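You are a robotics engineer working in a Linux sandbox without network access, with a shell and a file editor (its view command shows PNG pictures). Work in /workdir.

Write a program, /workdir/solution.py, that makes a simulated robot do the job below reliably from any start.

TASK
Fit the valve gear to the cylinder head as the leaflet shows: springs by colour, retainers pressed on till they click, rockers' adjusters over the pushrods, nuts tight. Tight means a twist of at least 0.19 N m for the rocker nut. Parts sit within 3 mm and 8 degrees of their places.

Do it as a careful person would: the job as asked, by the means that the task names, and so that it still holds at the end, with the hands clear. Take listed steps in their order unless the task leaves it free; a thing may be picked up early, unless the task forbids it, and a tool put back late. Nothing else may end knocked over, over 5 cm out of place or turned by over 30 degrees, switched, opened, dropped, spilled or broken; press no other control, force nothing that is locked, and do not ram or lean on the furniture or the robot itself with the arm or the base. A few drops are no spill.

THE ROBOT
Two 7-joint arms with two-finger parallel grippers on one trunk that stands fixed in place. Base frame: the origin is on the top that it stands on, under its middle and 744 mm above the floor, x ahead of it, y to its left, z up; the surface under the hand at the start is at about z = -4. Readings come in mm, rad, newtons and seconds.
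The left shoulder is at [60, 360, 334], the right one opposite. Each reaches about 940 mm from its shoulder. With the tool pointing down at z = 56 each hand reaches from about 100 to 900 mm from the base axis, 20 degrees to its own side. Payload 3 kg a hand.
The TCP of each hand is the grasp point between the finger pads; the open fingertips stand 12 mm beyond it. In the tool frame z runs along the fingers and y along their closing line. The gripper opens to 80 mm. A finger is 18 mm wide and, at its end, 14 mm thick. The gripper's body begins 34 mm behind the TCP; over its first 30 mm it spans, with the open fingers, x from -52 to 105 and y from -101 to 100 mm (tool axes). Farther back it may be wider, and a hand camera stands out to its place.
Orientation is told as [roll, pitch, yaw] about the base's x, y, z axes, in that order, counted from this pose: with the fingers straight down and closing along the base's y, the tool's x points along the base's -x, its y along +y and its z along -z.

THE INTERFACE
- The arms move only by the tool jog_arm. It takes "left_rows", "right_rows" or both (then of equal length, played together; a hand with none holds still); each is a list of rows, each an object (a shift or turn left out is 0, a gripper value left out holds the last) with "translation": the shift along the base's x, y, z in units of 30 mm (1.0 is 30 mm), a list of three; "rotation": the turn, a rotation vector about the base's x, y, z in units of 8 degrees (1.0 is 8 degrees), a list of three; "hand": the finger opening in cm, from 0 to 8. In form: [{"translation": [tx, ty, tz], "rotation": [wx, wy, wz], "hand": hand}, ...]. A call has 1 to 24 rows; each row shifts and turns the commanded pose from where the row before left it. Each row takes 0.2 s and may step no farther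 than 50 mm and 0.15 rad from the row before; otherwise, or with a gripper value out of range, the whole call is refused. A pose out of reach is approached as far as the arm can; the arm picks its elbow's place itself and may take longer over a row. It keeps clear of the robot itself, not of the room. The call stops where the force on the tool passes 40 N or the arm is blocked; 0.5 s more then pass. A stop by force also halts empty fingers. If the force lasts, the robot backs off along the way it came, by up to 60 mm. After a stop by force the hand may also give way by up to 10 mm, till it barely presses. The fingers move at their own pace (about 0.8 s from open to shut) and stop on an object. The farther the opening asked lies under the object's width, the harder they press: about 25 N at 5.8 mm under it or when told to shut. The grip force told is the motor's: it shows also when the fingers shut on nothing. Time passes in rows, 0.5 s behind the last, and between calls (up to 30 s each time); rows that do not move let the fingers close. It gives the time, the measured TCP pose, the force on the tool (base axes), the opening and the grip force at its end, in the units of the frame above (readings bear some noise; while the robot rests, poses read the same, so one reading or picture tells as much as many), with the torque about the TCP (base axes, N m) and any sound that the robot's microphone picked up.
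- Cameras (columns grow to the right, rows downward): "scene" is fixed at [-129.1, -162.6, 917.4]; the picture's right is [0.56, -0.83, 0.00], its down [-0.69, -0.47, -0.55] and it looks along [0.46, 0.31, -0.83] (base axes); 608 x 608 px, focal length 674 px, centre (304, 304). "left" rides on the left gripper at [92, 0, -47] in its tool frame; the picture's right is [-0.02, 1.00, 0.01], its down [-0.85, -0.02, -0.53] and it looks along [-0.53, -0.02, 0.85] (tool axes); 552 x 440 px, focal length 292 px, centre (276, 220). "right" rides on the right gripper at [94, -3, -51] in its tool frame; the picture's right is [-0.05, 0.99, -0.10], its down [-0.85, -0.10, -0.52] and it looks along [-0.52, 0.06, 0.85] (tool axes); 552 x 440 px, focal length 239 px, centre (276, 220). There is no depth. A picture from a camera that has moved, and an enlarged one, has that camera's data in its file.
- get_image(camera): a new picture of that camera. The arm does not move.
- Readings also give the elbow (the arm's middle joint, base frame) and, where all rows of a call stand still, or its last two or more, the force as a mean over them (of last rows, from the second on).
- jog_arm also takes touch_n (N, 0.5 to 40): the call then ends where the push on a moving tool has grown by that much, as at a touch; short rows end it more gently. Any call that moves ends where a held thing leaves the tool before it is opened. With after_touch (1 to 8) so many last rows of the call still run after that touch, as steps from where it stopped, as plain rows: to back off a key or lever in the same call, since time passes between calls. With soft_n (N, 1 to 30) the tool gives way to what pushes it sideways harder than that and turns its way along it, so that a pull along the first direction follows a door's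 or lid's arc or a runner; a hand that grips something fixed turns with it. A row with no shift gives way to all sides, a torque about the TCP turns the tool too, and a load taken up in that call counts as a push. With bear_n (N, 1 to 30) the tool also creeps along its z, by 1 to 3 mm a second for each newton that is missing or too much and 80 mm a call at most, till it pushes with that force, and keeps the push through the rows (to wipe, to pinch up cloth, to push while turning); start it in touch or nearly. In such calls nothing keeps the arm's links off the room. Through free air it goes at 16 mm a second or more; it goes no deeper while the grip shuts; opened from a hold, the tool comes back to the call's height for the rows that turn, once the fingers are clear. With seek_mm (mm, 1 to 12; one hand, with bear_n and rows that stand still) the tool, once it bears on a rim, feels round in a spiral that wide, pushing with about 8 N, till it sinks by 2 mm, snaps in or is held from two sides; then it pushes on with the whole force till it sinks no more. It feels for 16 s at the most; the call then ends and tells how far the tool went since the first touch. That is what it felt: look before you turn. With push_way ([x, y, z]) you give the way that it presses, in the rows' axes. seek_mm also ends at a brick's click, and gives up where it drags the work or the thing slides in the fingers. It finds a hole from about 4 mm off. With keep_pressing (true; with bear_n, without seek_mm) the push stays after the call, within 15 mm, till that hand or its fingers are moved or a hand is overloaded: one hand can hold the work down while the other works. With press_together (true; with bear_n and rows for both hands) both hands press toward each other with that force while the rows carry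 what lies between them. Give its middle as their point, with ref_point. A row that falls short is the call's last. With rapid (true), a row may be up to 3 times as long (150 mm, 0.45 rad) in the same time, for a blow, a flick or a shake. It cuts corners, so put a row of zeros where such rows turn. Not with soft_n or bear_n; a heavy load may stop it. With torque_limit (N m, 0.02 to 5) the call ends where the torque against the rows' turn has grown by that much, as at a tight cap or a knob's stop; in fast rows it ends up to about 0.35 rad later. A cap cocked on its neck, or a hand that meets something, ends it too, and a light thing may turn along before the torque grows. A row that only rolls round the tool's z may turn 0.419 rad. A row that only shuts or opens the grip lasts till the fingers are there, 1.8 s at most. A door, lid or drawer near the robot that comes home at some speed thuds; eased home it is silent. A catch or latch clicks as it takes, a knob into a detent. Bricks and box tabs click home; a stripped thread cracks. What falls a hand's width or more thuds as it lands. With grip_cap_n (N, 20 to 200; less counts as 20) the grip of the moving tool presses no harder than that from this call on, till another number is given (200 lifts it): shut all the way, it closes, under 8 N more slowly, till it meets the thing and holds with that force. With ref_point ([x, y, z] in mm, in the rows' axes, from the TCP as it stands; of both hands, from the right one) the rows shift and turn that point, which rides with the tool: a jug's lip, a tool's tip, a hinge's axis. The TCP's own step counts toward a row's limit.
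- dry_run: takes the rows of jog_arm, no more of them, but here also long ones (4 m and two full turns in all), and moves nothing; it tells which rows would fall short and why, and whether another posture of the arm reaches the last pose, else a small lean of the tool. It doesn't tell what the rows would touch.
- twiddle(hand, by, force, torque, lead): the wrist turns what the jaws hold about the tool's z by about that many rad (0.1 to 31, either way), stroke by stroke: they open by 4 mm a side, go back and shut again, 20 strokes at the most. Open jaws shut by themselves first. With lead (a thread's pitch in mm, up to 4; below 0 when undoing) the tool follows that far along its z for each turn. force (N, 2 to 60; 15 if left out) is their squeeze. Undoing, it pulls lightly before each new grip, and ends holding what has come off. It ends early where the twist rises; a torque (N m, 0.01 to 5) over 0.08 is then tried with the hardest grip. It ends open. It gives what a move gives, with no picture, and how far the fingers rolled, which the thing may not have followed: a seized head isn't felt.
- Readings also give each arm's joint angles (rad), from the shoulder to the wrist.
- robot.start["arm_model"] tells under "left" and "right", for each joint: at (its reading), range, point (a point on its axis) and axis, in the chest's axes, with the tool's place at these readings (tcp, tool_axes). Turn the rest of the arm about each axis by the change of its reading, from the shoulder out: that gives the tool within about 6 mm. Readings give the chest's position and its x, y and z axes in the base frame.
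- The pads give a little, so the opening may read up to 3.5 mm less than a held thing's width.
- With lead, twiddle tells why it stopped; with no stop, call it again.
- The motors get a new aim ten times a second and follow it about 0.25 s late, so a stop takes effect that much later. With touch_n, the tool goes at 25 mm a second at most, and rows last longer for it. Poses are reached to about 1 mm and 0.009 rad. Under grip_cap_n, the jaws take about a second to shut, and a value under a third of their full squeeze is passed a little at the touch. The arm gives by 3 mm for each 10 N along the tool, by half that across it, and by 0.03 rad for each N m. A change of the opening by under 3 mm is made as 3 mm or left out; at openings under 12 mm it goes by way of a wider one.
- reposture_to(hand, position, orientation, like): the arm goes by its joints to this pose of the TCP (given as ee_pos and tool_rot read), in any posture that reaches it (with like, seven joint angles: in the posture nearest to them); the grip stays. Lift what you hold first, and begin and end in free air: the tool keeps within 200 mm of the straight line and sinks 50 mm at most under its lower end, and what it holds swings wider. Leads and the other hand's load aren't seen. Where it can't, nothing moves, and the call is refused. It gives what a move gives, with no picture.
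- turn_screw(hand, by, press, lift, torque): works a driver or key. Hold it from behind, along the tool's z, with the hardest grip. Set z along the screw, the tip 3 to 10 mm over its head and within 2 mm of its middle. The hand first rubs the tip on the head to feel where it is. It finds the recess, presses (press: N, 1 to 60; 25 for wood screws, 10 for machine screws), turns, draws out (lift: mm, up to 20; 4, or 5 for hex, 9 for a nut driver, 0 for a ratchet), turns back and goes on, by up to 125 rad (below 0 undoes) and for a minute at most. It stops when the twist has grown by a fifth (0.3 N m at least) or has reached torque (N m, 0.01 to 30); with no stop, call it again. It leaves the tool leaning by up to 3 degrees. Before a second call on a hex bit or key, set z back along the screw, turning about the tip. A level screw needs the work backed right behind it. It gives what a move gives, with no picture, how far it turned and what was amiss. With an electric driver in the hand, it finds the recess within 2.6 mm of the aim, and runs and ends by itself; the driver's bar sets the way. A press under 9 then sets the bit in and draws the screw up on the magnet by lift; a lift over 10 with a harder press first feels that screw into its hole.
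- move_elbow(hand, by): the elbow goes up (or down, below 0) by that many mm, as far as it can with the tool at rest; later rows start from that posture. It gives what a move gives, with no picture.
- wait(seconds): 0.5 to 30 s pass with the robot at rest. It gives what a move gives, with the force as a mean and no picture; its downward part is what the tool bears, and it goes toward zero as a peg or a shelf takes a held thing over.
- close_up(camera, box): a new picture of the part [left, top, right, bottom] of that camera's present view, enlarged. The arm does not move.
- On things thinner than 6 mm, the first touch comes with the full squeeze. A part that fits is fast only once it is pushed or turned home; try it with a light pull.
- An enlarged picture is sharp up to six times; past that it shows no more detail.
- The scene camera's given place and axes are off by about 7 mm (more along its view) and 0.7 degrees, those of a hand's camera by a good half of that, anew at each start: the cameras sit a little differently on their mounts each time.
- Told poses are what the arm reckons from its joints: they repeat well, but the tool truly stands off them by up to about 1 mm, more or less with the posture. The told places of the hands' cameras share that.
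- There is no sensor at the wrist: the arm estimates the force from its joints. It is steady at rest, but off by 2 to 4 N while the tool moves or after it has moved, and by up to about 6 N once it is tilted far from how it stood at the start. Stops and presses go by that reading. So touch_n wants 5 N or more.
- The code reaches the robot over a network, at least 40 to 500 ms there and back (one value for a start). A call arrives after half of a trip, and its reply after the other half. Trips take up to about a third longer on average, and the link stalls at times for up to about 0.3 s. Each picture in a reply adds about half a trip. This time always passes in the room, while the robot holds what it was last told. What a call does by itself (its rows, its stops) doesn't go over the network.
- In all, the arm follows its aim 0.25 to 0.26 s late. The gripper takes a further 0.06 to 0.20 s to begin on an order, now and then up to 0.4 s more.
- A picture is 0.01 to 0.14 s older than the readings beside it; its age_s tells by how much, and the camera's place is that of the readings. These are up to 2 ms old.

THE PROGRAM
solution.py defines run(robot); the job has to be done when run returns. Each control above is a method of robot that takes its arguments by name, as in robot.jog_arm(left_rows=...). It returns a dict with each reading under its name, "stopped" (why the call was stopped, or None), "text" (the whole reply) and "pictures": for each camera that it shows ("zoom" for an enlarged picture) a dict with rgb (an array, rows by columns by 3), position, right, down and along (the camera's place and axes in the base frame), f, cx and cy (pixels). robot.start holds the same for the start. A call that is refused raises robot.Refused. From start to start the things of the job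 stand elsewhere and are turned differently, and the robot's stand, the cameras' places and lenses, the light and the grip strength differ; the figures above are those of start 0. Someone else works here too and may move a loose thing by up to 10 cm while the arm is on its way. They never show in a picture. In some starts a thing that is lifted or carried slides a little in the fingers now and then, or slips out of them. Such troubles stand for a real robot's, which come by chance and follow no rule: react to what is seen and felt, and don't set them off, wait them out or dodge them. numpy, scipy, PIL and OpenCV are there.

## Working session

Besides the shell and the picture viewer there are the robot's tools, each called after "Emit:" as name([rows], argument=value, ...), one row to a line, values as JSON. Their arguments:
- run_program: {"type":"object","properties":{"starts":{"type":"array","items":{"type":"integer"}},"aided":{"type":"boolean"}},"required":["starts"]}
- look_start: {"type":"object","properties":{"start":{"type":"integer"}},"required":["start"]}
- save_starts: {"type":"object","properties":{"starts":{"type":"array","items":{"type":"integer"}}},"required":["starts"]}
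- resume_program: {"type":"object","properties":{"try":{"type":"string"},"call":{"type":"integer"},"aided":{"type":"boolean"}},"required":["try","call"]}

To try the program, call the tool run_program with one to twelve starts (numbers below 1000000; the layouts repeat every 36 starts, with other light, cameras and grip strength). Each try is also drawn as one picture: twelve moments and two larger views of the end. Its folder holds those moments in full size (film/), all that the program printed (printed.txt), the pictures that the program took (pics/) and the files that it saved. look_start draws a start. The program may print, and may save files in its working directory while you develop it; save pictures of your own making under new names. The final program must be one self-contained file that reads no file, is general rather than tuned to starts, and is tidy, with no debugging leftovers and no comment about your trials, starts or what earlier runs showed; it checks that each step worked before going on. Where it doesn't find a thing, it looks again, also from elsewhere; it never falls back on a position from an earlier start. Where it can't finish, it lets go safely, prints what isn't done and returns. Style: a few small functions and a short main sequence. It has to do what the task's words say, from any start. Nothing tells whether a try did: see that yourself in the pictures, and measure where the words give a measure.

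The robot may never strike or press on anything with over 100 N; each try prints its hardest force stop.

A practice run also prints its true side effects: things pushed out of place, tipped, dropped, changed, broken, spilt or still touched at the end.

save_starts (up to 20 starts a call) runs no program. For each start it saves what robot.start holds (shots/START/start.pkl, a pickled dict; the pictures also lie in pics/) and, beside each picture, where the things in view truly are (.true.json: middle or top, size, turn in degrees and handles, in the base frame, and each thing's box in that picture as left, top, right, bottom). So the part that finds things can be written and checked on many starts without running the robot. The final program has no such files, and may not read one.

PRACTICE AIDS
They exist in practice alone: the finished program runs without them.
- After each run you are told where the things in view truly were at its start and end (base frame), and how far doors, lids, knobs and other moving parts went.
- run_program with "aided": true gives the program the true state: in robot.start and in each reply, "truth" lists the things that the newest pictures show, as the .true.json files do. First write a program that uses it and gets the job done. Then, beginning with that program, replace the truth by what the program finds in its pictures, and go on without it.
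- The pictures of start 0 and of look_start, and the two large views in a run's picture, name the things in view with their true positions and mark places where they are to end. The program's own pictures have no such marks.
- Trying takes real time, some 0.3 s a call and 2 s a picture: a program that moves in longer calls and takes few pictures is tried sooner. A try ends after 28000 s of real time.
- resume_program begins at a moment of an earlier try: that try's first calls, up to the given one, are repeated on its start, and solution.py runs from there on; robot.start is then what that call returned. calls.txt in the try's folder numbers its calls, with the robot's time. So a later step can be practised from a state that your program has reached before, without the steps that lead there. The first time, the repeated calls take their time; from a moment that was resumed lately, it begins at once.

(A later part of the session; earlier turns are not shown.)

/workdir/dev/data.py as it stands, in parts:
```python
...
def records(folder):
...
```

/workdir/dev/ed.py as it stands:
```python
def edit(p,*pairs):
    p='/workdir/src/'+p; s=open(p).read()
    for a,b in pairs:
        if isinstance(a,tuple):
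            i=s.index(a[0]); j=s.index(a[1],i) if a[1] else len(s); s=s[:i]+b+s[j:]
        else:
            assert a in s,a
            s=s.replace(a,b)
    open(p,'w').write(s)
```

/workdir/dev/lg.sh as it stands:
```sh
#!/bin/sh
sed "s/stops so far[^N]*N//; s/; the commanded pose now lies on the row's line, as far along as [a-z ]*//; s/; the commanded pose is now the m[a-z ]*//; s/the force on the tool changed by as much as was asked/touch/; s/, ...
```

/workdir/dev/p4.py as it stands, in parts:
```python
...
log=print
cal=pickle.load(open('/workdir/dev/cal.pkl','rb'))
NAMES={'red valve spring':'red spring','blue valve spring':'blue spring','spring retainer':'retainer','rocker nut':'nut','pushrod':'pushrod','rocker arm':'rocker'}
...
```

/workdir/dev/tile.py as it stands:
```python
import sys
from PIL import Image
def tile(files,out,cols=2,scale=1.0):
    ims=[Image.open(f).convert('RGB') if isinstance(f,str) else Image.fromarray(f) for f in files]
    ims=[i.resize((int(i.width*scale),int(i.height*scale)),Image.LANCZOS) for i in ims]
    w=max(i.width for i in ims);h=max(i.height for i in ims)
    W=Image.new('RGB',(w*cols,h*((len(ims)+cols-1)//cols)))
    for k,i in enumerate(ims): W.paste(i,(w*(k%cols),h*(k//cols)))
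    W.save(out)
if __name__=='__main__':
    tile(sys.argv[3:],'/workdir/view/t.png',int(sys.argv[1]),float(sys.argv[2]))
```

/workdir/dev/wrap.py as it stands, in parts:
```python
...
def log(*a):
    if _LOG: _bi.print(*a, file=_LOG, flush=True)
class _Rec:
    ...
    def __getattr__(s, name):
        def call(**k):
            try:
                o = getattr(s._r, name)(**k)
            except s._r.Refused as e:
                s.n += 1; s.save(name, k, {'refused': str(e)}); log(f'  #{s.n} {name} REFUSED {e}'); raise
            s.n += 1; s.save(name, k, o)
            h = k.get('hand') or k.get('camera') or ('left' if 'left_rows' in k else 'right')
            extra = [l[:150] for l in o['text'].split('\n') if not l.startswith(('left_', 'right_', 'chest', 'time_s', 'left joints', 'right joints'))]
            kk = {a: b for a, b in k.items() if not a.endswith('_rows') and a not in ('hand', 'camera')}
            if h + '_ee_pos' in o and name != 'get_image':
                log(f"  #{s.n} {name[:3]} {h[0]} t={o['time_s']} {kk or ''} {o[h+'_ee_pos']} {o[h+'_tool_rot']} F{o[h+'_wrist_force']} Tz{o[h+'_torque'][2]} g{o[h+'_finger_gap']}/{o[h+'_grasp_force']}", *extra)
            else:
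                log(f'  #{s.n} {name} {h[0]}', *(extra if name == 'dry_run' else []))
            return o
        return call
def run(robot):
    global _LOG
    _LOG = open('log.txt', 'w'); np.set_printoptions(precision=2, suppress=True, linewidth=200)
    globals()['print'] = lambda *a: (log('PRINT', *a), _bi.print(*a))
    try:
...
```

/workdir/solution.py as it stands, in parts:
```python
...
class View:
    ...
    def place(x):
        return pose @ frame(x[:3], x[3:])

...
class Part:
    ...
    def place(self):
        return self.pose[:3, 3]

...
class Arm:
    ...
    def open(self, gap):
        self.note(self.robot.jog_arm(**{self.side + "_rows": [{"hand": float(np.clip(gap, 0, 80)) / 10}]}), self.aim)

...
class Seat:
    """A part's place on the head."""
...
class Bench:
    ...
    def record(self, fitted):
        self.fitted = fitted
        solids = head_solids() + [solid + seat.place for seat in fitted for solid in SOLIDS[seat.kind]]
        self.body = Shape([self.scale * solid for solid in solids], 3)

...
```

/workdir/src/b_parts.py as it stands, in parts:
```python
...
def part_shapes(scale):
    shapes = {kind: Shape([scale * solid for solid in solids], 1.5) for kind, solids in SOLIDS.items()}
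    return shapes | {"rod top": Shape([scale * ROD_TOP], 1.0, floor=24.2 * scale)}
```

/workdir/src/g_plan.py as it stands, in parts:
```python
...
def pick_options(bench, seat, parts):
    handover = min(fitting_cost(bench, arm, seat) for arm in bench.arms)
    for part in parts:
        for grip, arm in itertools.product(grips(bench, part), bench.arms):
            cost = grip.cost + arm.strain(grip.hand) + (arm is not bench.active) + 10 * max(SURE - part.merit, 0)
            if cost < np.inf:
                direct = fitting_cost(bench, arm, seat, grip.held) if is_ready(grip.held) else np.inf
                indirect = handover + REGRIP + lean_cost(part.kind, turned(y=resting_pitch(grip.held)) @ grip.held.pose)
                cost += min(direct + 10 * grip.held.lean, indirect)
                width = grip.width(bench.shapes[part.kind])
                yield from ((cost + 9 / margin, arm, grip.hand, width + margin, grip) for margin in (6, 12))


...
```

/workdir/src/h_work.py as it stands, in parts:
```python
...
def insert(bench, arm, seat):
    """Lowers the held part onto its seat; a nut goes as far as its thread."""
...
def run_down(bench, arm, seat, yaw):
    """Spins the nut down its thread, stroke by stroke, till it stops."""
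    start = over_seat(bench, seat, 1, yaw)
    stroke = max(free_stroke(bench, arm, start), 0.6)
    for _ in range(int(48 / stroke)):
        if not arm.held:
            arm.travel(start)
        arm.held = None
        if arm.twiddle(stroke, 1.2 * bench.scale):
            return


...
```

```bash
cd /workdir && cat > /tmp/e.py <<'E'
import sys; sys.path.insert(0,'/workdir/dev')
from ed import edit
edit('h_work.py',('''    for _ in range(int(48 / stroke)):
''','''    if arm.held and (arm.held.lean > 0.06 or abs(arm.held.place[0]) > 1.5):
        arm.open(arm.gap + 12)
    for _ in range(int(48 / stroke)):
'''))
edit('g_plan.py',('direct + 10 * grip.held.lean','direct + 25 * grip.held.lean'))
p='/workdir/dev/wrap.py'; s=open(p).read()
s=s.replace("""                log(f'  #{s.n} {name} {h[0]}', *(extra if name == 'dry_run' else []))
""","""                log(f'  #{s.n} {name} {h[0]}', *(extra if name == 'dry_run' else []))
            if h + '_ee_pos' in o: s.last = o
            if name == 'get_image' and o.get('truth') and _KIND and h != 'scene':
                T = [t for t in o['truth'] if _NAMES.get(t['name']) == _KIND[-1]]
                T = sorted(T, key=lambda t: norm(np.subtract(t['centre'], s.last[h + '_ee_pos'])[:2]))[:1]
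                log('     TRUE', *[(t['centre'], t['yaw'], t['tilt']) for t in T])
""")
s+='''
_KIND = []
_NAMES = {'red valve spring':'red spring','blue valve spring':'blue spring','spring retainer':'retainer','rocker nut':'nut','pushrod':'pushrod','rocker arm':'rocker'}
_fill, _prepare = fill, prepare
def fill(b, seat):
    if any((f.step, f.station) == (seat.step, seat.station) for f in b.fitted): return
    if '_ONLY' in globals() and not _ONLY(b, seat): return
    _KIND.append(seat.kind); n = b.arms[0].robot.n
    log('=====', seat, 'call', n, 't', b.active.reply['time_s'])
    d = {k: getattr(b, k) for k in ('head', 'scale', 'leaflet', 'cloths', 'rack', 'mat', 'colours', 'counted')}
    d.update(loose=[(p.kind, p.pose, p.merit) for p in b.loose], fitted=[(f.kind, f.step, f.station) for f in b.fitted], active=b.arms.index(b.active), call=n, **{a.side: (a.mount, a.gain) for a in b.arms})
    _pk.dump(d, open(f'state_{seat.step}{seat.station + 1}.pkl', 'wb'))
    if len(_KIND) == 1: _pk.dump(d, open('cal.pkl', 'wb'))
    _fill(b, seat)
def prepare(b):
    if '_STATE' not in globals(): return _prepare(b)
    import base64, zlib
    d = _pk.loads(zlib.decompress(base64.b64decode(_STATE))); vars(b).update(d)
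    b.loose = [Part(*p) for p in d['loose']]; b.active = b.arms[d['active']]; b.shapes = part_shapes(b.scale); b.record([Seat(*f) for f in d['fitted']])
    for a in b.arms: a.mount, a.gain = d[a.side]
'''
open(p,'w').write(s)
E
python3 /tmp/e.py
cat > dev/mk.py <<'E'
# mk.py [RUN STATE [only-expression]] -> dev solution.py
import sys,glob,zlib,base64,pickle
s=''.join(open(f).read() for f in sorted(glob.glob('/workdir/src/*.py')))+open('/workdir/dev/wrap.py').read()
a=sys.argv[1:]
if a and a[0]!='-':
    b=open(f'/workdir/runs/{a[0]}/state_{a[1]}.pkl','rb').read(); print('call',pickle.loads(b)['call'])
    s+=f'_STATE = {base64.b64encode(zlib.compress(b))!r}\n'
if len(a)>2: s+=f'_ONLY = lambda b, seat: {a[2]}\n'
open('/workdir/solution.py','w').write(s)
E
python3 dev/mk.py - - "seat.station==0"; python3 -c "import runpy;runpy.run_path('solution.py')"
```

```text
(no output)
```

Emit:
run_program(starts=[36,38,39], aided=true)

```text
start 36: the program ran to its end; ended at 765 s after 350 calls; force stops 0; side effects: none; picture: runs/025_start36/film.png
truly, at the start (base frame, mm): cylinder head middle [304.0, 198.0, 62.0], turned -93.0 degrees; red valve spring middle [343.0, 437.0, 23.0], turned 136.0 degrees; pushrod middle [428.0, 375.0, 44.0], turned -155.0 degrees; rocker arm middle [433.0, 14.0, 18.0], turned -5.0 degrees; blue valve spring middle [345.0, 577.0, 23.0], turned 102.0 degrees; pushrod middle [421.0, 421.0, 44.0], turned -40.0 degrees; rocker arm middle [288.0, -111.0, 18.0], turned 70.0 degrees; blue valve spring middle [356.0, 405.0, 23.0], turned 26.0 degrees; pushrod middle [413.0, 467.0, 44.0], turned 107.0 degrees; rocker arm middle [198.0, 44.0, 18.0], turned -38.0 degrees; red valve spring middle [367.0, 471.0, 23.0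], turned -150.0 degrees; pushrod middle [406.0, 513.0, 44.0], turned 33.0 degrees; rocker arm middle [412.0, -168.0, 18.0], turned -144.0 degrees; spring retainer middle [344.0, 631.0, 0.0], turned -122.0 degrees; rocker nut middle [255.0, 49.0, 16.0], turned -142.0 degrees; spring retainer middle [288.0, 494.0, 12.0], turned -97.0 degrees
truly, at the end (base frame, mm): cylinder head middle [304.0, 199.0, 61.0], turned -93.0 degrees; red valve spring middle [343.0, 437.0, 23.0], turned 136.0 degrees; pushrod middle [336.0, 270.0, 60.0], turned 80.0 degrees; blue valve spring middle [345.0, 577.0, 23.0], turned 102.0 degrees; pushrod middle [421.0, 421.0, 44.0], turned -40.0 degrees; blue valve spring middle [356.0, 405.0, 23.0], turned 26.0 degrees; pushrod middle [413.0, 467.0, 44.0], turned 107.0 degrees; rocker arm middle [198.0, 44.0, 18.0], turned -38.0 degrees; red valve spring middle [276.0, 273.0, 66.0], turned -18.0 degrees; pushrod middle [406.0, 513.0, 44.0], turned 33.0 degrees; rocker arm middle [307.0, 272.0, 98.0], turned -93.0 degrees; spring retainer middle [344.0, 631.0, 0.0], turned -122.0 degrees; rocker nut middle [255.0, 49.0, 16.0], turned -142.0 degrees; spring retainer middle [277.0, 273.0, 86.0], turned 44.0 degrees; rocker nut middle [306.0, 271.0, 113.0], turned 63.0 degrees; spring retainer middle [316.0, 400.0, 12.0], turned 2.0 degrees
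retainer 1: the part slipped out of the fingers

start 38: the program ran to its end; ended at 732 s after 376 calls; force stops 0; side effects: none; picture: runs/025_start38/film.png
truly, at the start (base frame, mm): cylinder head middle [284.0, 134.0, 69.0], turned -91.0 degrees; red valve spring middle [311.0, 310.0, 28.0], turned 1.0 degrees; pushrod middle [410.0, 362.0, 50.0], turned 33.0 degrees; rocker arm middle [173.0, -49.0, 22.0], turned -38.0 degrees; blue valve spring middle [313.0, 508.0, 28.0], turned -68.0 degrees; pushrod middle [396.0, 410.0, 50.0], turned -177.0 degrees; rocker arm middle [355.0, -103.0, 22.0], turned -75.0 degrees; blue valve spring middle [312.0, 363.0, 28.0], turned 151.0 degrees; pushrod middle [383.0, 458.0, 50.0], turned 176.0 degrees; rocker arm middle [382.0, -48.0, 22.0], turned -66.0 degrees; red valve spring middle [306.0, 435.0, 28.0], turned -59.0 degrees; pushrod middle [370.0, 506.0, 50.0], turned 13.0 degrees; rocker arm middle [190.0, -228.0, 22.0], turned -166.0 degrees; spring retainer middle [192.0, 529.0, 15.0], turned 88.0 degrees; rocker nut middle [290.0, -69.0, 20.0], turned -40.0 degrees; spring retainer middle [180.0, 447.0, 15.0], turned 55.0 degrees
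truly, at the end (base frame, mm): cylinder head middle [285.0, 135.0, 69.0], turned -91.0 degrees; red valve spring middle [251.0, 213.0, 74.0], turned -59.0 degrees; pushrod middle [410.0, 362.0, 50.0], turned 33.0 degrees; rocker arm middle [284.0, 213.0, 108.0], turned -91.0 degrees; blue valve spring middle [313.0, 508.0, 28.0], turned -68.0 degrees; pushrod middle [396.0, 410.0, 50.0], turned -177.0 degrees; rocker arm middle [355.0, -103.0, 22.0], turned -75.0 degrees; blue valve spring middle [312.0, 363.0, 28.0], turned 151.0 degrees; pushrod middle [383.0, 458.0, 50.0], turned 176.0 degrees; red valve spring middle [306.0, 435.0, 28.0], turned -59.0 degrees; pushrod middle [316.0, 212.0, 68.0], turned -123.0 degrees; rocker arm middle [190.0, -228.0, 22.0], turned -166.0 degrees; spring retainer middle [252.0, 213.0, 96.0], turned -124.0 degrees; rocker nut middle [284.0, 213.0, 124.0], turned 43.0 degrees; spring retainer middle [180.0, 447.0, 15.0], turned 55.0 degrees; rocker nut middle [206.0, -94.0, 20.0], turned -42.0 degrees
red spring 1: the right arm fell short
retainer 1: no free way was found

start 39: the program ran to its end; ended at 722 s after 291 calls; force stops 0; side effects: none; picture: runs/025_start39/film.png
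truly, at the start (base frame, mm): cylinder head middle [284.0, 94.0, 67.0], turned -26.0 degrees; red valve spring middle [386.0, 333.0, 27.0], turned 30.0 degrees; pushrod middle [421.0, 279.0, 48.0], turned -139.0 degrees; rocker arm middle [430.0, -205.0, 10.0], turned 13.0 degrees; blue valve spring middle [376.0, 371.0, 27.0], turned 153.0 degrees; pushrod middle [437.0, 326.0, 48.0], turned 5.0 degrees; rocker arm middle [144.0, -17.0, 11.0], turned -97.0 degrees; blue valve spring middle [344.0, 266.0, 27.0], turned -74.0 degrees; pushrod middle [452.0, 373.0, 48.0], turned 52.0 degrees; rocker arm middle [340.0, -93.0, 21.0], turned 51.0 degrees; red valve spring middle [373.0, 407.0, 27.0], turned 171.0 degrees; pushrod middle [468.0, 420.0, 48.0], turned -132.0 degrees; rocker arm middle [317.0, -317.0, 11.0], turned 145.0 degrees; spring retainer middle [285.0, 487.0, 10.0], turned -9.0 degrees; rocker nut middle [176.0, -95.0, 19.0], turned 73.0 degrees; spring retainer middle [318.0, 432.0, 14.0], turned -110.0 degrees
truly, at the end (base frame, mm): cylinder head middle [284.0, 95.0, 67.0], turned -26.0 degrees; red valve spring middle [386.0, 333.0, 27.0], turned 30.0 degrees; pushrod middle [228.0, 155.0, 66.0], turned 16.0 degrees; rocker arm middle [430.0, -205.0, 10.0], turned 13.0 degrees; blue valve spring middle [376.0, 371.0, 27.0], turned 153.0 degrees; pushrod middle [437.0, 326.0, 48.0], turned 5.0 degrees; rocker arm middle [144.0, -17.0, 10.0], turned -97.0 degrees; blue valve spring middle [344.0, 266.0, 27.0], turned -74.0 degrees; pushrod middle [452.0, 373.0, 48.0], turned 52.0 degrees; rocker arm middle [214.0, 126.0, 106.0], turned -26.0 degrees; red valve spring middle [200.0, 98.0, 72.0], turned -96.0 degrees; pushrod middle [468.0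, 420.0, 48.0], turned -132.0 degrees; rocker arm middle [317.0, -316.0, 11.0], turned 144.0 degrees; spring retainer middle [285.0, 487.0, 10.0], turned -9.0 degrees; rocker nut middle [176.0, -95.0, 19.0], turned 73.0 degrees; spring retainer middle [200.0, 98.0, 94.0], turned -173.0 degrees
nut 1: the grip missed
```

```bash
cd /workdir; cat > dev/s.sh <<'E'
#!/bin/sh
# high-level log of a run
grep -v '^  #\|^   [a-z]\|^found\|^ranked\|^calibrate' /workdir/runs/$1/log.txt | sed 's/  */ /g; s/\[ /[/g; s/ \]/]/g; s/\.0\([],]\)/\1/g' | tr '\n' '|' | sed 's/|=====/\n=====/g; s/|PICK/\nPICK/g; s/|INSERT/\nINSERT/g; s/|SET/\nSET/g; s/|PRINT/\nPRINT/g'; echo
E
sh dev/s.sh 025_start36
```

```text
find_head 0.7437963513311482|stock ['red spring', 'blue spring', 'blue spring', 'red spring'] 
===== red spring 1 call 58 t 93.0
PICK red spring 1 left [367.61 470.26 23.14] lean 0.0 hand z [0. 0. 1.] gap 35 held [-0. 0. -17.59] 0.0| TRUE ([367, 471, 23], -150, 0)|recheck red spring [367.61 470.26 23.14] [368.01 471.04 21.69] 0.0 0.87| TRUE ([367, 471, 23], -150, 0)|near [367.79 470.68 22.63] 0.0 0.75| TRUE ([366, 471, 175], -150, 1)|held [0.42 -0.19 -17.41] [-0.01 0. 1.] [0.75 0.35]
SET DOWN red spring 1 [341.83 -31.9 23.05] 0.0| TRUE ([343, -30, 175], 75, 1)|spot 0.9691902079233309 1.0| TRUE ([343, -30, 23], 75, 0)| TRUE ([343, -30, 23], 75, 0)|rests [342.24 -31.38 22.78] 0.0 0.8
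PICK red spring 1 right [342.24 -31.38 22.78] lean 0.0 hand z [0. 0. 1.] gap 35 held [0. 0. -17.59] 0.0| TRUE ([343, -30, 23], 75, 0)|recheck red spring [342.24 -31.38 22.78] [343.39 -28.14 22.65] 0.0 0.91| TRUE ([343, -30, 23], 75, 0)|near [343.5 -28.59 24.27] 0.0 0.85| TRUE ([343, -30, 174], 75, 0)|held [0.29 0.01 -18.15] [0.02 0. 1.] [0.73 0.5]
INSERT red spring 1 right [275.94 271.81 84.04]| TRUE ([275, 271, 174], -18, 1)|held [0.53 -0. -18.51] [0.02 0. 1.] [0.77 0.63]|head [302.8 198.46 51.5] -1.6241 0.66| TRUE ([275, 272, 120], -18, 1)|held [0.74 -0.18 -18.35] [0.01 0. 1.] [0.74 0.5]|head [302.97 198.03 51.83] -1.624 0.64|short [0.79 -0.3 -1.12]| TRUE ([276, 272, 66], -18, 1)|held [0.74 -0.2 -18.28] [-0.03 0. 1.] [0.76 0.54]|miss [0.76 -0.27 -1.05]| TRUE ([276, 272, 66], -18, 0)|confirm red spring 1 [-0.63 -0.13 -0.59] [-0.02 -0. 1.] 0.85
===== retainer 1 call 108 t 214.3
PICK retainer 1 left [288.59 494.15 11.04] lean 0.0 hand z [0. 0. 1.] gap 36 held [0. 0. -9.67] 0.0| TRUE ([288, 494, 12], -97, 0)|recheck retainer [288.59 494.15 11.04] [288.79 494.17 11.74] 0.0 0.81| TRUE ([288, 494, 12], -97, 0)|near [288.61 494.16 12.86] 0.0 0.64
PRINT retainer 1: the part slipped out of the fingers| TRUE ([344, 631, 0], -122, 0)| TRUE ([344, 631, 0], -122, 0)| TRUE ([288, 495, 12], -101, 0)| TRUE ([288, 495, 12], -101, 0)| TRUE ([288, 495, 12], -101, 0)| TRUE ([288, 495, 12], -101, 0)| TRUE ([288, 495, 12], -101, 0)| TRUE ([288, 495, 12], -101, 0)| TRUE ([288, 495, 12], -101, 0)| TRUE ([288, 495, 12], -101, 0)| TRUE ([288, 495, 12], -101, 0)| TRUE ([288, 495, 12], -101, 0)| TRUE ([288, 495, 12], -101, 0)| TRUE ([288, 495, 12], -101, 0)| TRUE ([288, 495, 12], -101, 0)| TRUE ([288, 495, 12], -101, 0)|head [302.42 197.66 50.1] -1.6273 0.71|stock ['red spring', 'blue spring', 'blue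 spring', 'red spring'] 
PICK retainer 1 left [288.33 494.22 10.23] lean 0.0 hand z [0. 0. 1.] gap 36 held [0. 0. -9.67] 0.0| TRUE ([288, 495, 12], -101, 0)|recheck retainer [288.33 494.22 10.23] [288.71 494.59 10.85] 0.0 0.82| TRUE ([288, 495, 12], -101, 0)|near [288.43 494.63 12.28] 0.0 0.67| TRUE ([332, 520, 182], -101, 1)|held [0.9 -0.02 -9.86] [0.02 -0. 1.] [0.69 0.19]
SET DOWN retainer 1 [341.98 -31.99 11.45] 0.0| TRUE ([342, -31, 182], 139, 2)|spot 0.967287482284918 1.0| TRUE ([342, -30, 12], 138, 0)| TRUE ([342, -30, 12], 138, 0)|rests [341.74 -31.65 11.97] 0.0 0.76
PICK retainer 1 right [341.74 -31.65 11.97] lean 0.0 hand z [0. 0. 1.] gap 36 held [0. 0. -9.67] 0.0| TRUE ([342, -30, 12], 138, 0)|recheck retainer [341.74 -31.65 11.97] [342.63 -29.35 12.57] 0.0 0.74| TRUE ([342, -30, 12], 138, 0)|near [343.1 -29.08 11.85] 0.0 0.71| TRUE ([343, -31, 182], 138, 0)|held [0.43 -0.07 -9.34] [0.02 -0. 1.] [0.76 0.42]
INSERT retainer 1 right [276.1 272.02 95.3]| TRUE ([275, 272, 182], 45, 2)|held [0.46 -0.15 -9.51] [0.02 -0. 1.] [0.75 0.7]|head [302.79 198.32 51.53] -1.6232 0.65| TRUE ([275, 272, 107], 45, 1)|held [1.3 -0.13 -10.29] [-0.02 -0. 1.] [0.7 0.72]|head [302.93 198.28 51.86] -1.6238 0.64|short [1.56 0.17 -0.36]| TRUE ([276, 273, 88], 44, 3)|held [0.92 -0.17 -9.72] [-0.1 -0. 1.] [0.72 0.23]|miss [1.22 0.15 0.23]|top [0.49 0.65 0.75]| TRUE ([276, 272, 86], 44, 0)|confirm retainer 1 [0.04 0.25 -0.22] [-0. -0. 1.] 0.66
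===== pushrod 1 call 216 t 405.1
PICK pushrod 1 left [428.7 374.66 43.06] lean 0.0 hand z [0. 0. 1.] gap 23 held [0. 0. -28.77] 0.0| TRUE ([428, 375, 44], -155, 0)|recheck pushrod [428.7 374.66 43.06] [428.9 374.48 42.56] 0.0 0.74| TRUE ([428, 375, 44], -155, 0)|near [428.26 375.44 44.82] 0.0 0.64| TRUE ([380, 375, 164], -156, 0)|held [-0.17 -0.02 -28.63] [-0.04 0. 1.] [0.78 0.59]
INSERT pushrod 1 left [335.26 269.35 90.72]| TRUE ([335, 270, 163], 81, 2)|held [0.03 -0.15 -27.95] [-0.03 0. 1.] [0.56 0.5]|head [302.72 197.75 51.34] -1.6285 0.69| TRUE ([335, 269, 89], 81, 2)|held [0.2 -0.29 -28.41] [-0.02 0. 1.] [0.74 0.69]|head [303.21 197.9 51.27] -1.6293 0.57|short [0.04 0.11 0.46]| TRUE ([336, 269, 61], 80, 0)|held [0.44 -0.27 -28.93] [-0. 0. 1.] [0.69 0.48]|miss [-0.11 0.1 -0.06]| TRUE ([335, 269, 61], 80, 0)|confirm pushrod 1 [-0.28 -0.04 0.15] [-0.01 -0. 1.] 0.77
===== rocker 1 call 243 t 450.4
PICK rocker 1 right [413.29 -167.87 16.53] lean 0.06 hand z [-0.03 0.05 1.] gap 31 held [-0.01 0. -9.2] 0.0| TRUE ([412, -168, 18], -144, 0)|recheck rocker [413.29 -167.87 16.53] [412.79 -167.72 16.73] 0.04 0.91|settled [413.24 -168.11 17.5] 0.07 0.89| TRUE ([412, -168, 18], -144, 0)|near [412.84 -167.79 17.75] 0.02 0.83| TRUE ([379, -167, 184], -144, 1)|held [-0.03 -0.25 -9.36] [-0.01 -0. 1.] [0.59 0.46]
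INSERT rocker 1 right [307.31 270.2 106.3]| TRUE ([307, 270, 184], -94, 0)|held [0.51 -0.43 -9.92] [-0.01 -0. 1.] [0.58 0.39]|head [302.49 198.64 51.82] -1.6239 0.69| TRUE ([306, 270, 136], -93, 1)|held [0.62 -0.3 -10.01] [-0.02 -0. 1.] [0.61 0.29]|head [302.66 198.6 51.92] -1.6241 0.64|short [-0.08 0.06 -0.6]| TRUE ([307, 271, 98], -93, 0)|held [-0. -0.27 -9.71] [-0.01 -0. 1.] [0.64 0.38]|miss [0.57 -0.04 -0.29]| TRUE ([306, 271, 98], -93, 0)|confirm rocker 1 [0.19 0.08 -0.4] [-0. -0. 1.] 0.7
===== nut 1 call 270 t 500.6
PICK nut 1 right [262.43 3.43 17.72] lean 0.0 hand z [0. 0. 1.] gap 35 held [0. 0. -11.53] 0.0| TRUE ([255, 49, 16], -142, 0)|recheck nut [262.43 3.43 17.72] [262.38 4.36 15.73] 0.0 0.71| TRUE ([255, 49, 16], -142, 0)|near [262.52 4.22 16.67] 0.0 0.72| TRUE ([255, 49, 16], -142, 0)|held [0.87 -0.02 -11.83] [-0.02 0. 1.] [0.63 0.24]
INSERT nut 1 right [307.1 271.45 126.2]| TRUE ([255, 49, 16], -142, 0)|held [0.92 -0. -11.73] [0.02 0. 1.] [0.75 0.75]|head [302.45 198.49 51.93] -1.6236 0.68| TRUE ([255, 49, 16], -142, 0)|held [0.73 0.01 -11.08] [0.02 0. 1.] [0.76 0.28]|head [302.55 198.23 52.04] -1.6236 0.67|short [0.19 0.65 8.66]|sought [0.09 -0.35 5.16]| TRUE ([255, 49, 16], -142, 0)|held [1.09 -0.11 -10.66] [0.04 0. 1.] [0.72 0.27]|miss [-0.32 -0.34 5.58]|top [-0.49 0.48 -1.38]|twists [0.25]|top [-0.09 0.28 -1.38]|twists [0.25 -0.04]|top [0.51 -0.12 -1.48]|twists [0.25 -0.04 0.39]|top [-0.39 -0.02 -1.28]|twists [0.25 -0.04 0.39 0.17]| TRUE ([255, 49, 16], -142, 0)|confirm nut 1 [-0.1 0.71 -0.53] [-0.01 -0. 1.] 0.79|cpu 114.924559291|
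```

```bash
cd /workdir && sh dev/lg.sh 025_start38 | grep -B7 -A3 'PRINT red' | cut -c1-420; echo ......; sh dev/lg.sh 025_start38 | grep -B6 -A3 'PRINT ret' | cut -c1-260;  sh dev/lg.sh 025_start38 | grep -c 'would fall'; echo ......; sh dev/lg.sh 025_start39 | grep -B14 -A1 'PRINT nut' | cut -c1-200
```

```text
  #61 jog l t=137.6  [351.3, 490.3, 274.5] [-0.005, 0.0, -0.724] F[0.2, -0.1, -0.4] Tz0.01 g80.1/0.0
  #62 jog l t=140.0  [349.2, 619.8, 299.7] [-0.004, -0.005, 0.302] F[-1.0, 2.0, -1.1] Tz0.03 g80.1/0.1
  #63 dry_run r every row is in reach
PICK red spring 1 right [310.7  309.93  27.38] lean 0.0 hand z [0. 0. 1.] gap 36 held [  0.   0. -18.] 0.0
  #64 jog r t=141.7  [349.9, -620.8, 299.8] [-0.002, 0.002, -0.304] F[-0.7, -0.2, 0.1] Tz-0.18 g36.3/0.0
  #65 jog r t=147.9  [314.7, 207.1, 216.0] [0.006, 0.002, 0.574] F[0.5, 0.0, -1.1] Tz-0.15 g36.3/0.0
  #66 jog r t=150.8  [311.3, 299.2, 207.7] [-0.002, 0.001, 0.537] F[-0.1, 0.1, -0.2] Tz-0.25 g36.3/0.0 right hand out of reach, approached as far as the arm can: row 3 (row 3: the arm would meet the other arm; short by 12.0 mm and 0.0 rad)
PRINT red spring 1: the right arm fell short
ranked 4.0
  #67 dry_run r right hand would fall short: row 1, 2, 3, 4, 5, 6, 7, 8, 9 (row 1: the arm would meet the other arm; short by 1.0 mm and 0.401 rad; another posture of
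ranked 4.1
......
ranked 6.5
  #185 dry_run r right hand would fall short: row 1, 2, 3, 4, 5, 6, 7, 8, 9 (row 1: the arm would meet the other arm; short by 11.0 mm and 0.244 rad; no clear posture 
ranked 6.7
  #186 dry_run r right hand would fall short: row 3, 4, 5, 6, 7, 8, 9 (row 3: the arm would meet the other arm; short by 26.0 mm and 0.035 rad; no clear posture reache
ranked 6.7
  #187 dry_run r right hand would fall short: row 1, 2, 3, 4, 5, 6, 7, 8, 9 (row 1: the arm would meet the other arm; short by 12.0 mm and 0.314 rad; no clear posture 
PRINT retainer 1: no free way was found
ranked 12.1
  #188 dry_run r right hand would fall short: row 4, 5, 6, 7, 8, 9 (row 4: the arm would meet the other arm; short by 10.0 mm and 0.052 rad; no clear posture reaches t
ranked 12.6
80
......
ranked 2.3
  #174 dry_run r every row is in reach
PICK nut 1 right [ 285.82 -122.97   18.42] lean 0.0 hand z [0. 0. 1.] gap 37 held [  0.     0.   -11.51] 0.0
  #175 jog r t=349.9  [214.7, 126.7, 203.6] [0.005, -0.002, 1.126] F[1.4, -1.8, 0.6] Tz0.05 g36.5/0.0
  #176 jog r t=352.5  [285.1, -123.9, 203.5] [0.001, 0.0, 1.569] F[-0.2, -3.1, 1.1] Tz0.08 g36.5/0.0
     TRUE ([176.0, -95.0, 19.0], 73.0, 0)
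recheck nut [ 285.82 -122.97   18.42] [ 285.53 -122.18   15.96] 0.0 0.78
  #178 jog r t=359.6 {'touch_n': 12} [285.8, -123.4, 61.8] [0.0, 0.003, 1.568] F[-0.2, -1.9, -0.1] Tz0.04 g36.5/0.2
     TRUE ([176.0, -95.0, 19.0], 73.0, 0)
near [ 285.54 -122.28   16.26] 0.0 0.33
  #180 jog r t=361.5  [285.2, -122.9, 52.0] [0.002, 0.002, 1.568] F[0.7, -2.0, 0.5] Tz0.2 g36.5/0.1
  #181 jog r t=363.8 {'touch_n': 7} [285.5, -122.4, 28.0] [0.002, 0.002, 1.568] F[0.1, -0.4, -0.3] Tz0.11 g36.5/0.1
  #182 jog r t=365.3  [285.6, -122.5, 28.0] [0.002, 0.002, 1.568] F[0.2, -0.2, -0.3] Tz0.11 g0.0/20.0
  #183 jog r t=366.7  [285.5, -122.5, 28.0] [0.002, 0.002, 1.568] F[0.1, -0.4, -0.3] Tz0.11 g37.0/0.0
PRINT nut 1: the grip missed
  #184 jog r t=368.8  [285.7, -122.5, 77.3] [0.002, 0.003, 1.568] F[0.8, -1.1, 0.5] Tz-0.07 g37.0/0.0
```

```bash
cd /workdir && sh dev/lg.sh 025_start36 | sed -n '/INSERT nut/,$p' | grep -v 'TRUE\|^held\|^head' | cut -c1-210 | sed "s/'//g" | head -52; grep -h 'twists\|^top\|^confirm\|^sought' runs/025_start3[89]/log.txt
```

```text
INSERT nut 1 right [307.1  271.45 126.2 ]
  #286 jog r t=528.2  [307.6, 271.9, 193.7] [0.0, 0.024, -2.672] F[-0.3, 0.0, -0.5] Tz-0.01 g22.3/30.3
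  #288 jog r t=531.1 {touch_n: 12} [307.5, 271.4, 145.8] [0.0, -0.014, -2.674] F[-0.3, 1.3, -1.1] Tz0.1 g22.3/30.1
  #290 jog r t=532.6  [307.8, 271.5, 140.9] [0.0, -0.014, -2.674] F[0.1, 1.2, 0.6] Tz0.23 g22.3/30.1
  #291 jog r t=534.1 {touch_n: 6} [307.4, 271.9, 134.2] [0.002, -0.022, -2.674] F[-0.1, -3.1, 0.1] Tz-0.08 g22.3/30.4 stopped in row 4: touch
short [0.19 0.65 8.66]
  #292 jog r t=539.6 {bear_n: 9, seek_mm: 3} [307.2, 270.6, 130.8] [-0.009, -0.018, -2.67] F[0.4, 1.1, -0.6] Tz-0.03 g22.0/29.7 the right tool went since the first touch: [-0.1, -1.0, -0.2] stopped in row 4
  #293 jog r t=540.5  [307.2, 270.7, 132.7] [-0.009, -0.018, -2.67] F[0.0, 0.8, -3.0] Tz-0.1 g22.0/30.4
  #294 jog r t=541.8 {touch_n: 6} [307.3, 270.9, 130.7] [-0.007, -0.019, -2.67] F[-1.0, 0.5, 0.0] Tz0.05 g22.0/30.1 stopped in row 3: touch
sought [ 0.09 -0.35  5.16]
miss [-0.32 -0.34  5.58]
  #296 twi r t=561.3 {by: 4.0, lead: 1.1182284381579435, torque: 0.12} [306.6, 270.6, 129.7] [0.023, -0.002, 1.724] F[-1.2, 1.4, -0.2] Tz0.06 g35.1/0.0 fingers rolled: 3.997 strokes: 3
  #297 jog r t=565.1  [306.7, 270.2, 128.4] [-0.001, -0.002, -2.669] F[-0.4, 1.7, -1.9] Tz-0.02 g35.1/0.2
  #298 twi r t=575.4 {by: 4.0, lead: 1.1182284381579435, torque: 0.12} [306.9, 270.5, 128.0] [0.0, 0.003, -0.393] F[-0.2, 0.1, -1.5] Tz-0.06 g35.7/0.1 fingers rolled: 3.997 strokes: 2
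  #299 jog r t=580.9  [306.9, 270.0, 127.6] [0.003, 0.004, 2.712] F[0.1, 0.2, -0.9] Tz0.03 g35.7/0.1
  #300 jog r t=583.1  [307.2, 271.2, 128.5] [0.0, 0.0, -2.665] F[-0.2, 0.9, 0.6] Tz0.01 g35.7/0.1
  #301 twi r t=592.5 {by: 4.0, lead: 1.1182284381579435, torque: 0.12} [306.5, 271.0, 127.9] [-0.001, 0.004, -0.389] F[-0.6, 1.1, -0.3] Tz0.19 g35.4/0.0 fingers rolled: 3.997 strokes: 2
  #302 jog r t=598.1  [306.4, 271.0, 127.8] [0.0, -0.002, 2.712] F[-1.6, 0.2, -1.0] Tz-0.1 g35.4/0.1
  #303 jog r t=600.2  [306.0, 270.8, 127.4] [0.004, -0.003, -2.663] F[-0.3, 0.9, -1.0] Tz-0.1 g35.4/0.1
  #304 twi r t=620.3 {by: 4.0, lead: 1.1182284381579435, torque: 0.12} [306.9, 271.1, 127.0] [0.003, -0.009, 2.765] F[-0.6, 1.8, 0.3] Tz0.18 g35.1/0.0 fingers rolled: 3.997 strokes: 3
  #305 jog r t=622.4  [306.1, 270.9, 128.1] [0.004, 0.003, -2.67] F[-1.0, 0.8, -0.9] Tz-0.02 g35.1/0.1
  #306 twi r t=631.6 {by: 4.0, lead: 1.1182284381579435, torque: 0.12} [307.3, 270.9, 127.4] [0.002, -0.002, -0.387] F[0.5, 1.7, -1.1] Tz-0.01 g35.7/0.0 fingers rolled: 3.997 strokes: 2
  #307 jog r t=637.1  [307.3, 270.7, 127.0] [-0.004, 0.004, 2.71] F[-1.3, 0.7, -2.0] Tz0.0 g35.7/0.1
  #308 jog r t=639.2  [306.9, 270.9, 127.8] [0.002, 0.0, -2.67] F[1.3, 1.3, 0.8] Tz0.03 g35.7/0.1
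  #309 twi r t=649.8 {by: 4.0, lead: 1.1182284381579435, torque: 0.12} [306.0, 271.2, 127.1] [-0.002, 0.002, -0.389] F[-1.4, 0.5, -0.5] Tz0.05 g35.1/0.1 fingers rolled: 3.997 strokes: 2
  #310 jog r t=655.3  [306.6, 270.7, 127.1] [0.0, -0.003, 2.718] F[-0.6, -0.6, -2.1] Tz-0.02 g35.1/0.1
  #311 jog r t=657.4  [306.1, 271.1, 127.4] [0.003, 0.0, -2.67] F[0.0, 2.0, -1.9] Tz-0.06 g35.1/0.0
  #312 twi r t=678.8 {by: 4.0, lead: 1.1182284381579435, torque: 0.12} [306.5, 270.9, 126.5] [0.003, -0.004, 2.756] F[1.1, 1.5, -0.5] Tz-0.03 g35.4/0.1 fingers rolled: 3.997 strokes: 3
  #313 jog r t=680.9  [306.6, 270.9, 127.1] [-0.002, 0.004, -2.67] F[-1.2, -0.1, 0.5] Tz-0.01 g35.4/0.0
  #314 twi r t=691.5 {by: 4.0, lead: 1.1182284381579435, torque: 0.12} [307.5, 271.0, 126.7] [-0.002, 0.002, -0.391] F[0.2, 1.7, -1.0] Tz0.0 g35.4/0.0 fingers rolled: 3.997 strokes: 2
  #315 jog r t=697.0  [307.0, 270.8, 126.2] [0.0, -0.002, 2.71] F[-1.4, 2.1, 1.2] Tz-0.07 g35.4/0.1
  #316 jog r t=699.2  [307.1, 270.6, 127.4] [0.003, 0.0, -2.665] F[-1.1, -0.3, -0.5] Tz-0.04 g35.4/0.1
  #317 twi r t=714.1 {by: 4.0, lead: 1.1182284381579435, torque: 0.12} [306.8, 270.9, 127.6] [0.002, -0.005, 2.936] F[-1.2, -0.5, -2.1] Tz-0.05 g35.1/0.1 fingers rolled: 1.536 strokes: 3 stopped: the twis
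  #318 jog r t=715.4  [307.2, 270.9, 148.2] [0.002, -0.005, 2.936] F[-0.6, 1.7, 0.0] Tz-0.2 g35.1/0.0
  #319 jog r t=717.3  [306.3, 271.2, 147.5] [0.0, 0.004, -2.663] F[-1.0, 1.7, -0.7] Tz-0.07 g35.1/0.1
  #320 jog r t=718.2  [306.2, 271.3, 143.6] [0.0, 0.002, -2.669] F[-1.5, 1.2, 0.9] Tz-0.01 g35.1/0.0
  #321 jog r t=719.3  [306.2, 271.2, 143.5] [0.0, 0.002, -2.669] F[-1.5, 1.1, 0.9] Tz-0.02 g13.0/0.0
  #322 jog r t=720.2  [305.8, 271.0, 141.3] [0.0, 0.002, -2.669] F[-2.3, 1.9, -0.1] Tz0.01 g13.0/0.0
  #323 jog r t=722.2 {touch_n: 6} [305.9, 271.3, 133.5] [0.0, -0.002, -2.672] F[-0.6, 0.7, 0.5] Tz-0.08 g13.0/0.0 stopped in row 5: touch
top [-0.49  0.48 -1.38]
  #324 jog r t=723.7 {bear_n: 25} [305.9, 271.6, 133.2] [0.0, 0.001, -2.672] F[-4.2, -7.7, 24.7] Tz-0.1 g13.3/1.2
  #325 jog r t=725.8 {bear_n: 25} [308.8, 272.4, 133.1] [-0.002, 0.005, -3.021] F[0.3, -2.3, 24.7] Tz0.14 g13.6/1.7
  #326 jog r t=726.7  [306.1, 270.4, 139.3] [0.0, 0.002, -3.023] F[-0.9, 0.1, -1.9] Tz-0.11 g13.0/0.2
twists [0.25]
  #327 jog r t=728.0  [306.4, 270.9, 143.9] [0.002, -0.003, -2.665] F[-0.7, 0.9, 0.7] Tz0.06 g13.0/0.1
  #328 jog r t=728.9  [306.1, 271.2, 141.9] [0.002, -0.004, -2.667] F[-1.1, 0.9, 1.0] Tz0.21 g13.0/0.0
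  #329 jog r t=731.0 {touch_n: 6} [306.3, 271.1, 133.5] [0.002, -0.004, -2.669] F[-1.0, 0.8, 1.0] Tz0.11 g12.8/0.0 stopped in row 5: touch
top [-0.09  0.28 -1.38]
  #330 jog r t=732.5 {bear_n: 25} [306.4, 272.0, 133.1] [0.002, 0.0, -2.668] F[-3.4, -3.8, 24.1] Tz0.04 g13.3/0.8
  #331 jog r t=734.6 {bear_n: 25} [309.5, 272.9, 133.0] [0.0, 0.003, -3.021] F[0.5, -3.8, 26.7] Tz-0.05 g13.6/1.3
  #332 jog r t=735.5  [306.4, 270.7, 138.9] [-0.003, -0.003, -3.021] F[-1.4, 0.8, -1.1] Tz-0.01 g13.0/0.0
twists [ 0.25 -0.04]
confirm red spring 1 [-0.58 -0.1  -0.88] [-0.02 -0.    1.  ] 0.82
top [0.16 0.92 1.75]
confirm retainer 1 [-0.1  -0.19 -0.41] [-0.01 -0.    1.  ] 0.55
confirm pushrod 1 [-0.19  0.06  0.09] [-0.01  0.    1.  ] 0.7
confirm rocker 1 [-0.24  0.21 -0.18] [-0. -0.  1.] 0.59
top [-0.74  0.78  0.1 ]
twists [0.38]
top [-0.64  0.08  0.1 ]
twists [0.38 0.37]
confirm nut 1 [-0.36  0.02 -0.42] [-0.01  0.    1.  ] 0.68
confirm red spring 1 [-0.07 -0.05 -0.61] [-0.   -0.01  1.  ] 0.68
sought [-0.2  -2.07 -1.02]
top [ 0.43 -0.31  1.68]
confirm retainer 1 [ 0.36 -0.18 -0.44] [-0.01 -0.01  1.  ] 0.61
confirm pushrod 1 [-0.29 -0.14  0.21] [-0.01 -0.    1.  ] 0.77
confirm rocker 1 [-0.35 -0.51 -0.26] [ 0. -0.  1.] 0.65
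top [-0.5   0.21  0.06]
twists [0.25]
top [-0.    0.21  0.06]
twists [0.25 0.24]
confirm nut 1 [ 0.13  0.01 -0.82] [-0.01 -0.    1.  ] 0.75
```

```bash
cd /workdir && cat > dev/q.py <<'E'
from data import *
for f in ('025_start36','025_start38','025_start39'):
    last=None
    for n,name,k,o in records(f):
        if 'left_elbow' in o:
            for h in ('left','right'):
                if abs(abs(o[h+'_ee_pos'][1])-620)<3 and h+'_rows' in k: print(f,n,h,o[h+'_elbow'],o[h+'_joint angles'])
            if f[-2:]=='38' and n==66: print('   hit',o['right_elbow'],o['right_joint angles'])
E
python3 dev/q.py; sh dev/lg.sh 025_start38 | grep 'PICK\|SET\|INSERT'
```

```text
025_start36 3 right [-53.9, -406.9, 636.2] [-0.037, -0.559, -0.663, 2.597, -0.391, 1.038, -0.115]
025_start36 21 left [-4.1, 339.1, 654.0] [-0.541, -0.452, -0.183, 2.611, -0.098, 0.983, -0.354]
025_start36 22 right [-54.3, -406.1, 635.8] [-0.038, -0.559, -0.661, 2.599, -0.391, 1.037, -0.115]
025_start36 49 right [69.0, -259.0, 645.0] [-1.253, -0.515, 0.506, 2.613, 0.29, 1.004, -0.66]
025_start36 50 left [-4.1, 339.1, 654.0] [-0.541, -0.454, -0.183, 2.611, -0.099, 0.983, -0.353]
025_start36 85 left [9.0, 320.0, 653.9] [-0.702, -0.454, -0.028, 2.618, -0.01, 0.972, -0.419]
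025_start36 87 right [68.9, -260.0, 645.0] [-1.251, -0.513, 0.504, 2.613, 0.288, 1.004, -0.658]
025_start36 116 right [-31.0, -373.0, 647.1] [-0.264, -0.494, -0.45, 2.608, -0.251, 1.0, -0.23]
025_start36 118 left [10.0, 320.8, 654.1] [-0.702, -0.452, -0.03, 2.618, -0.01, 0.972, -0.421]
025_start36 145 left [125.0, 216.0, 620.0] [-1.599, -0.648, 0.822, 2.583, 0.518, 1.1, -0.845]
025_start36 146 right [-31.0, -371.9, 647.0] [-0.265, -0.496, -0.45, 2.609, -0.251, 0.998, -0.229]
025_start36 163 right [-34.1, -375.9, 646.2] [-0.239, -0.501, -0.475, 2.606, -0.265, 1.005, -0.216]
025_start36 165 left [124.2, 217.0, 621.1] [-1.597, -0.644, 0.817, 2.583, 0.513, 1.098, -0.853]
025_start36 187 left [122.0, 217.1, 621.2] [-1.587, -0.644, 0.81, 2.588, 0.51, 1.087, -0.841]
025_start36 189 right [-34.1, -375.9, 646.2] [-0.239, -0.501, -0.473, 2.608, -0.265, 1.005, -0.215]
025_start36 220 right [-78.0, -442.0, 618.0] [0.147, -0.658, -0.829, 2.587, -0.527, 1.098, -0.01]
025_start36 222 left [121.0, 217.0, 621.0] [-1.581, -0.644, 0.806, 2.59, 0.508, 1.086, -0.84]
025_start36 247 left [170.1, 183.0, 586.0] [-1.796, -0.81, 0.974, 2.567, 0.695, 1.208, -0.993]
025_start36 249 right [-78.1, -441.1, 619.0] [0.145, -0.656, -0.826, 2.588, -0.529, 1.098, -0.009]
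025_start36 350 right [56.9, -272.3, 648.0] [-1.155, -0.49, 0.414, 2.613, 0.222, 0.991, -0.6]
025_start38 3 right [-56.2, -405.1, 636.0] [-0.047, -0.564, -0.651, 2.601, -0.387, 1.04, -0.122]
025_start38 21 left [-18.8, 357.0, 651.1] [-0.389, -0.473, -0.33, 2.611, -0.176, 0.99, -0.286]
025_start38 22 right [-55.9, -403.9, 636.0] [-0.051, -0.564, -0.651, 2.602, -0.386, 1.038, -0.117]
025_start38 49 right [46.8, -283.0, 651.0] [-1.066, -0.471, 0.326, 2.611, 0.171, 0.986, -0.565]
025_start38 50 left [-19.1, 357.1, 650.9] [-0.389, -0.473, -0.332, 2.611, -0.178, 0.99, -0.288]
025_start38 62 left [-9.1, 343.0, 652.9] [-0.503, -0.463, -0.225, 2.618, -0.115, 0.976, -0.339]
025_start38 64 right [48.0, -283.0, 651.0] [-1.065, -0.469, 0.325, 2.611, 0.171, 0.986, -0.565]
   hit [117.2, -115.8, 543.9] [-1.705, -0.627, 2.854, 1.515, 0.195, 1.031, 0.56]
025_start38 98 right [-124.1, -549.1, 527.0] [-2.621, 1.044, 2.061, 2.538, -0.887, 1.391, 0.29]
025_start38 100 left [-8.9, 343.1, 653.0] [-0.501, -0.461, -0.225, 2.618, -0.117, 0.974, -0.34]
025_start38 122 left [106.0, 227.8, 628.9] [-1.497, -0.602, 0.733, 2.597, 0.45, 1.061, -0.792]
025_start38 124 right [-123.9, -548.9, 525.9] [-2.62, 1.044, 2.059, 2.536, -0.887, 1.391, 0.288]
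025_start38 198 right [4.1, -330.0, 654.0] [-0.628, -0.449, -0.105, 2.615, -0.049, 0.976, -0.394]
025_start38 200 left [104.9, 228.1, 629.0] [-1.494, -0.602, 0.73, 2.599, 0.447, 1.061, -0.792]
025_start38 223 left [87.0, 243.0, 638.1] [-1.382, -0.557, 0.627, 2.604, 0.367, 1.033, -0.723]
025_start38 225 right [3.0, -329.0, 654.0] [-0.628, -0.452, -0.103, 2.618, -0.052, 0.974, -0.389]
025_start38 255 right [-15.9, -352.9, 652.0] [-0.417, -0.468, -0.305, 2.613, -0.159, 0.984, -0.305]
025_start38 257 left [85.9, 243.0, 638.1] [-1.381, -0.555, 0.621, 2.606, 0.363, 1.031, -0.724]
025_start38 282 left [94.8, 238.8, 635.1] [-1.433, -0.565, 0.674, 2.595, 0.389, 1.044, -0.74]
025_start38 284 right [-15.9, -352.9, 652.0] [-0.419, -0.468, -0.304, 2.613, -0.159, 0.984, -0.297]
025_start38 376 right [39.2, -290.0, 652.1] [-0.997, -0.464, 0.257, 2.615, 0.141, 0.983, -0.543]
025_start39 3 right [-29.0, -369.9, 648.0] [-0.284, -0.49, -0.431, 2.608, -0.239, 1.002, -0.243]
025_start39 21 left [-28.0, 367.9, 647.9] [-0.297, -0.49, -0.415, 2.611, -0.234, 0.997, -0.243]
025_start39 22 right [-29.0, -369.9, 648.0] [-0.284, -0.489, -0.431, 2.608, -0.239, 1.002, -0.241]
025_start39 49 right [72.1, -258.9, 644.1] [-1.274, -0.515, 0.52, 2.606, 0.3, 1.011, -0.674]
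025_start39 50 left [-28.0, 367.9, 647.9] [-0.297, -0.49, -0.415, 2.611, -0.234, 0.997, -0.243]
025_start39 86 left [-13.9, 350.0, 652.0] [-0.443, -0.466, -0.279, 2.613, -0.152, 0.988, -0.312]
025_start39 89 left [-13.9, 350.0, 652.0] [-0.443, -0.466, -0.279, 2.613, -0.154, 0.986, -0.311]
025_start39 122 left [155.1, 193.8, 599.0] [-1.74, -0.749, 0.932, 2.571, 0.639, 1.171, -0.951]
025_start39 124 right [71.0, -259.0, 644.0] [-1.267, -0.515, 0.515, 2.609, 0.298, 1.011, -0.672]
025_start39 203 right [11.9, -321.1, 655.0] [-0.709, -0.445, -0.021, 2.615, -0.016, 0.974, -0.421]
025_start39 204 left [151.9, 194.1, 599.9] [-1.726, -0.747, 0.923, 2.578, 0.635, 1.161, -0.946]
025_start39 221 left [126.9, 211.1, 617.1] [-1.611, -0.665, 0.831, 2.588, 0.538, 1.1, -0.866]
025_start39 223 right [10.9, -321.1, 655.1] [-0.707, -0.449, -0.024, 2.62, -0.01, 0.967, -0.424]
025_start39 291 right [101.1, -235.1, 633.0] [-1.468, -0.579, 0.702, 2.595, 0.422, 1.054, -0.768]
PICK red spring 1 right [310.7  309.93  27.38] lean 0.0 hand z [0. 0. 1.] gap 36 held [  0.   0. -18.] 0.0
PICK red spring 1 left [310.7  309.93  27.38] lean 0.0 hand z [0. 0. 1.] gap 36 held [  0.   0. -18.] 0.0
SET DOWN red spring 1 [ 414.07 -182.     27.63] 0.0
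PICK red spring 1 right [ 414.02 -180.78   26.92] lean 0.0 hand z [0. 0. 1.] gap 36 held [  0.   0. -18.] 0.0
INSERT red spring 1 right [251.53 213.29  92.01]
PICK retainer 1 left [191.6  530.24  14.43] lean 0.0 hand z [0.26 0.15 0.96] gap 37 held [  1.65   0.   -11.32] 0.3
SET DOWN retainer 1 [ 414.02 -182.01   15.13] 0.0
PICK retainer 1 right [ 414.67 -181.3    12.4 ] lean 0.0 hand z [0. 0. 1.] gap 37 held [ 0.   0.  -9.5] 0.0
INSERT retainer 1 right [252.56 212.68 104.91]
PICK pushrod 1 left [369.46 507.07  48.77] lean 0.0 hand z [0. 0. 1.] gap 24 held [  0.     0.   -29.99] 0.0
INSERT pushrod 1 left [317.84 211.87  98.8 ]
PICK rocker 1 right [173.6  -48.    19.73] lean 0.02 hand z [0. 0. 1.] gap 32 held [-0.  0. -9.] 0.0
INSERT rocker 1 right [283.71 212.82 113.18]
PICK nut 1 right [290.22 -68.38  19.37] lean 0.0 hand z [0. 0. 1.] gap 37 held [  0.    0.  -11.5] 0.0
INSERT nut 1 right [284.9  212.1  134.65]
```

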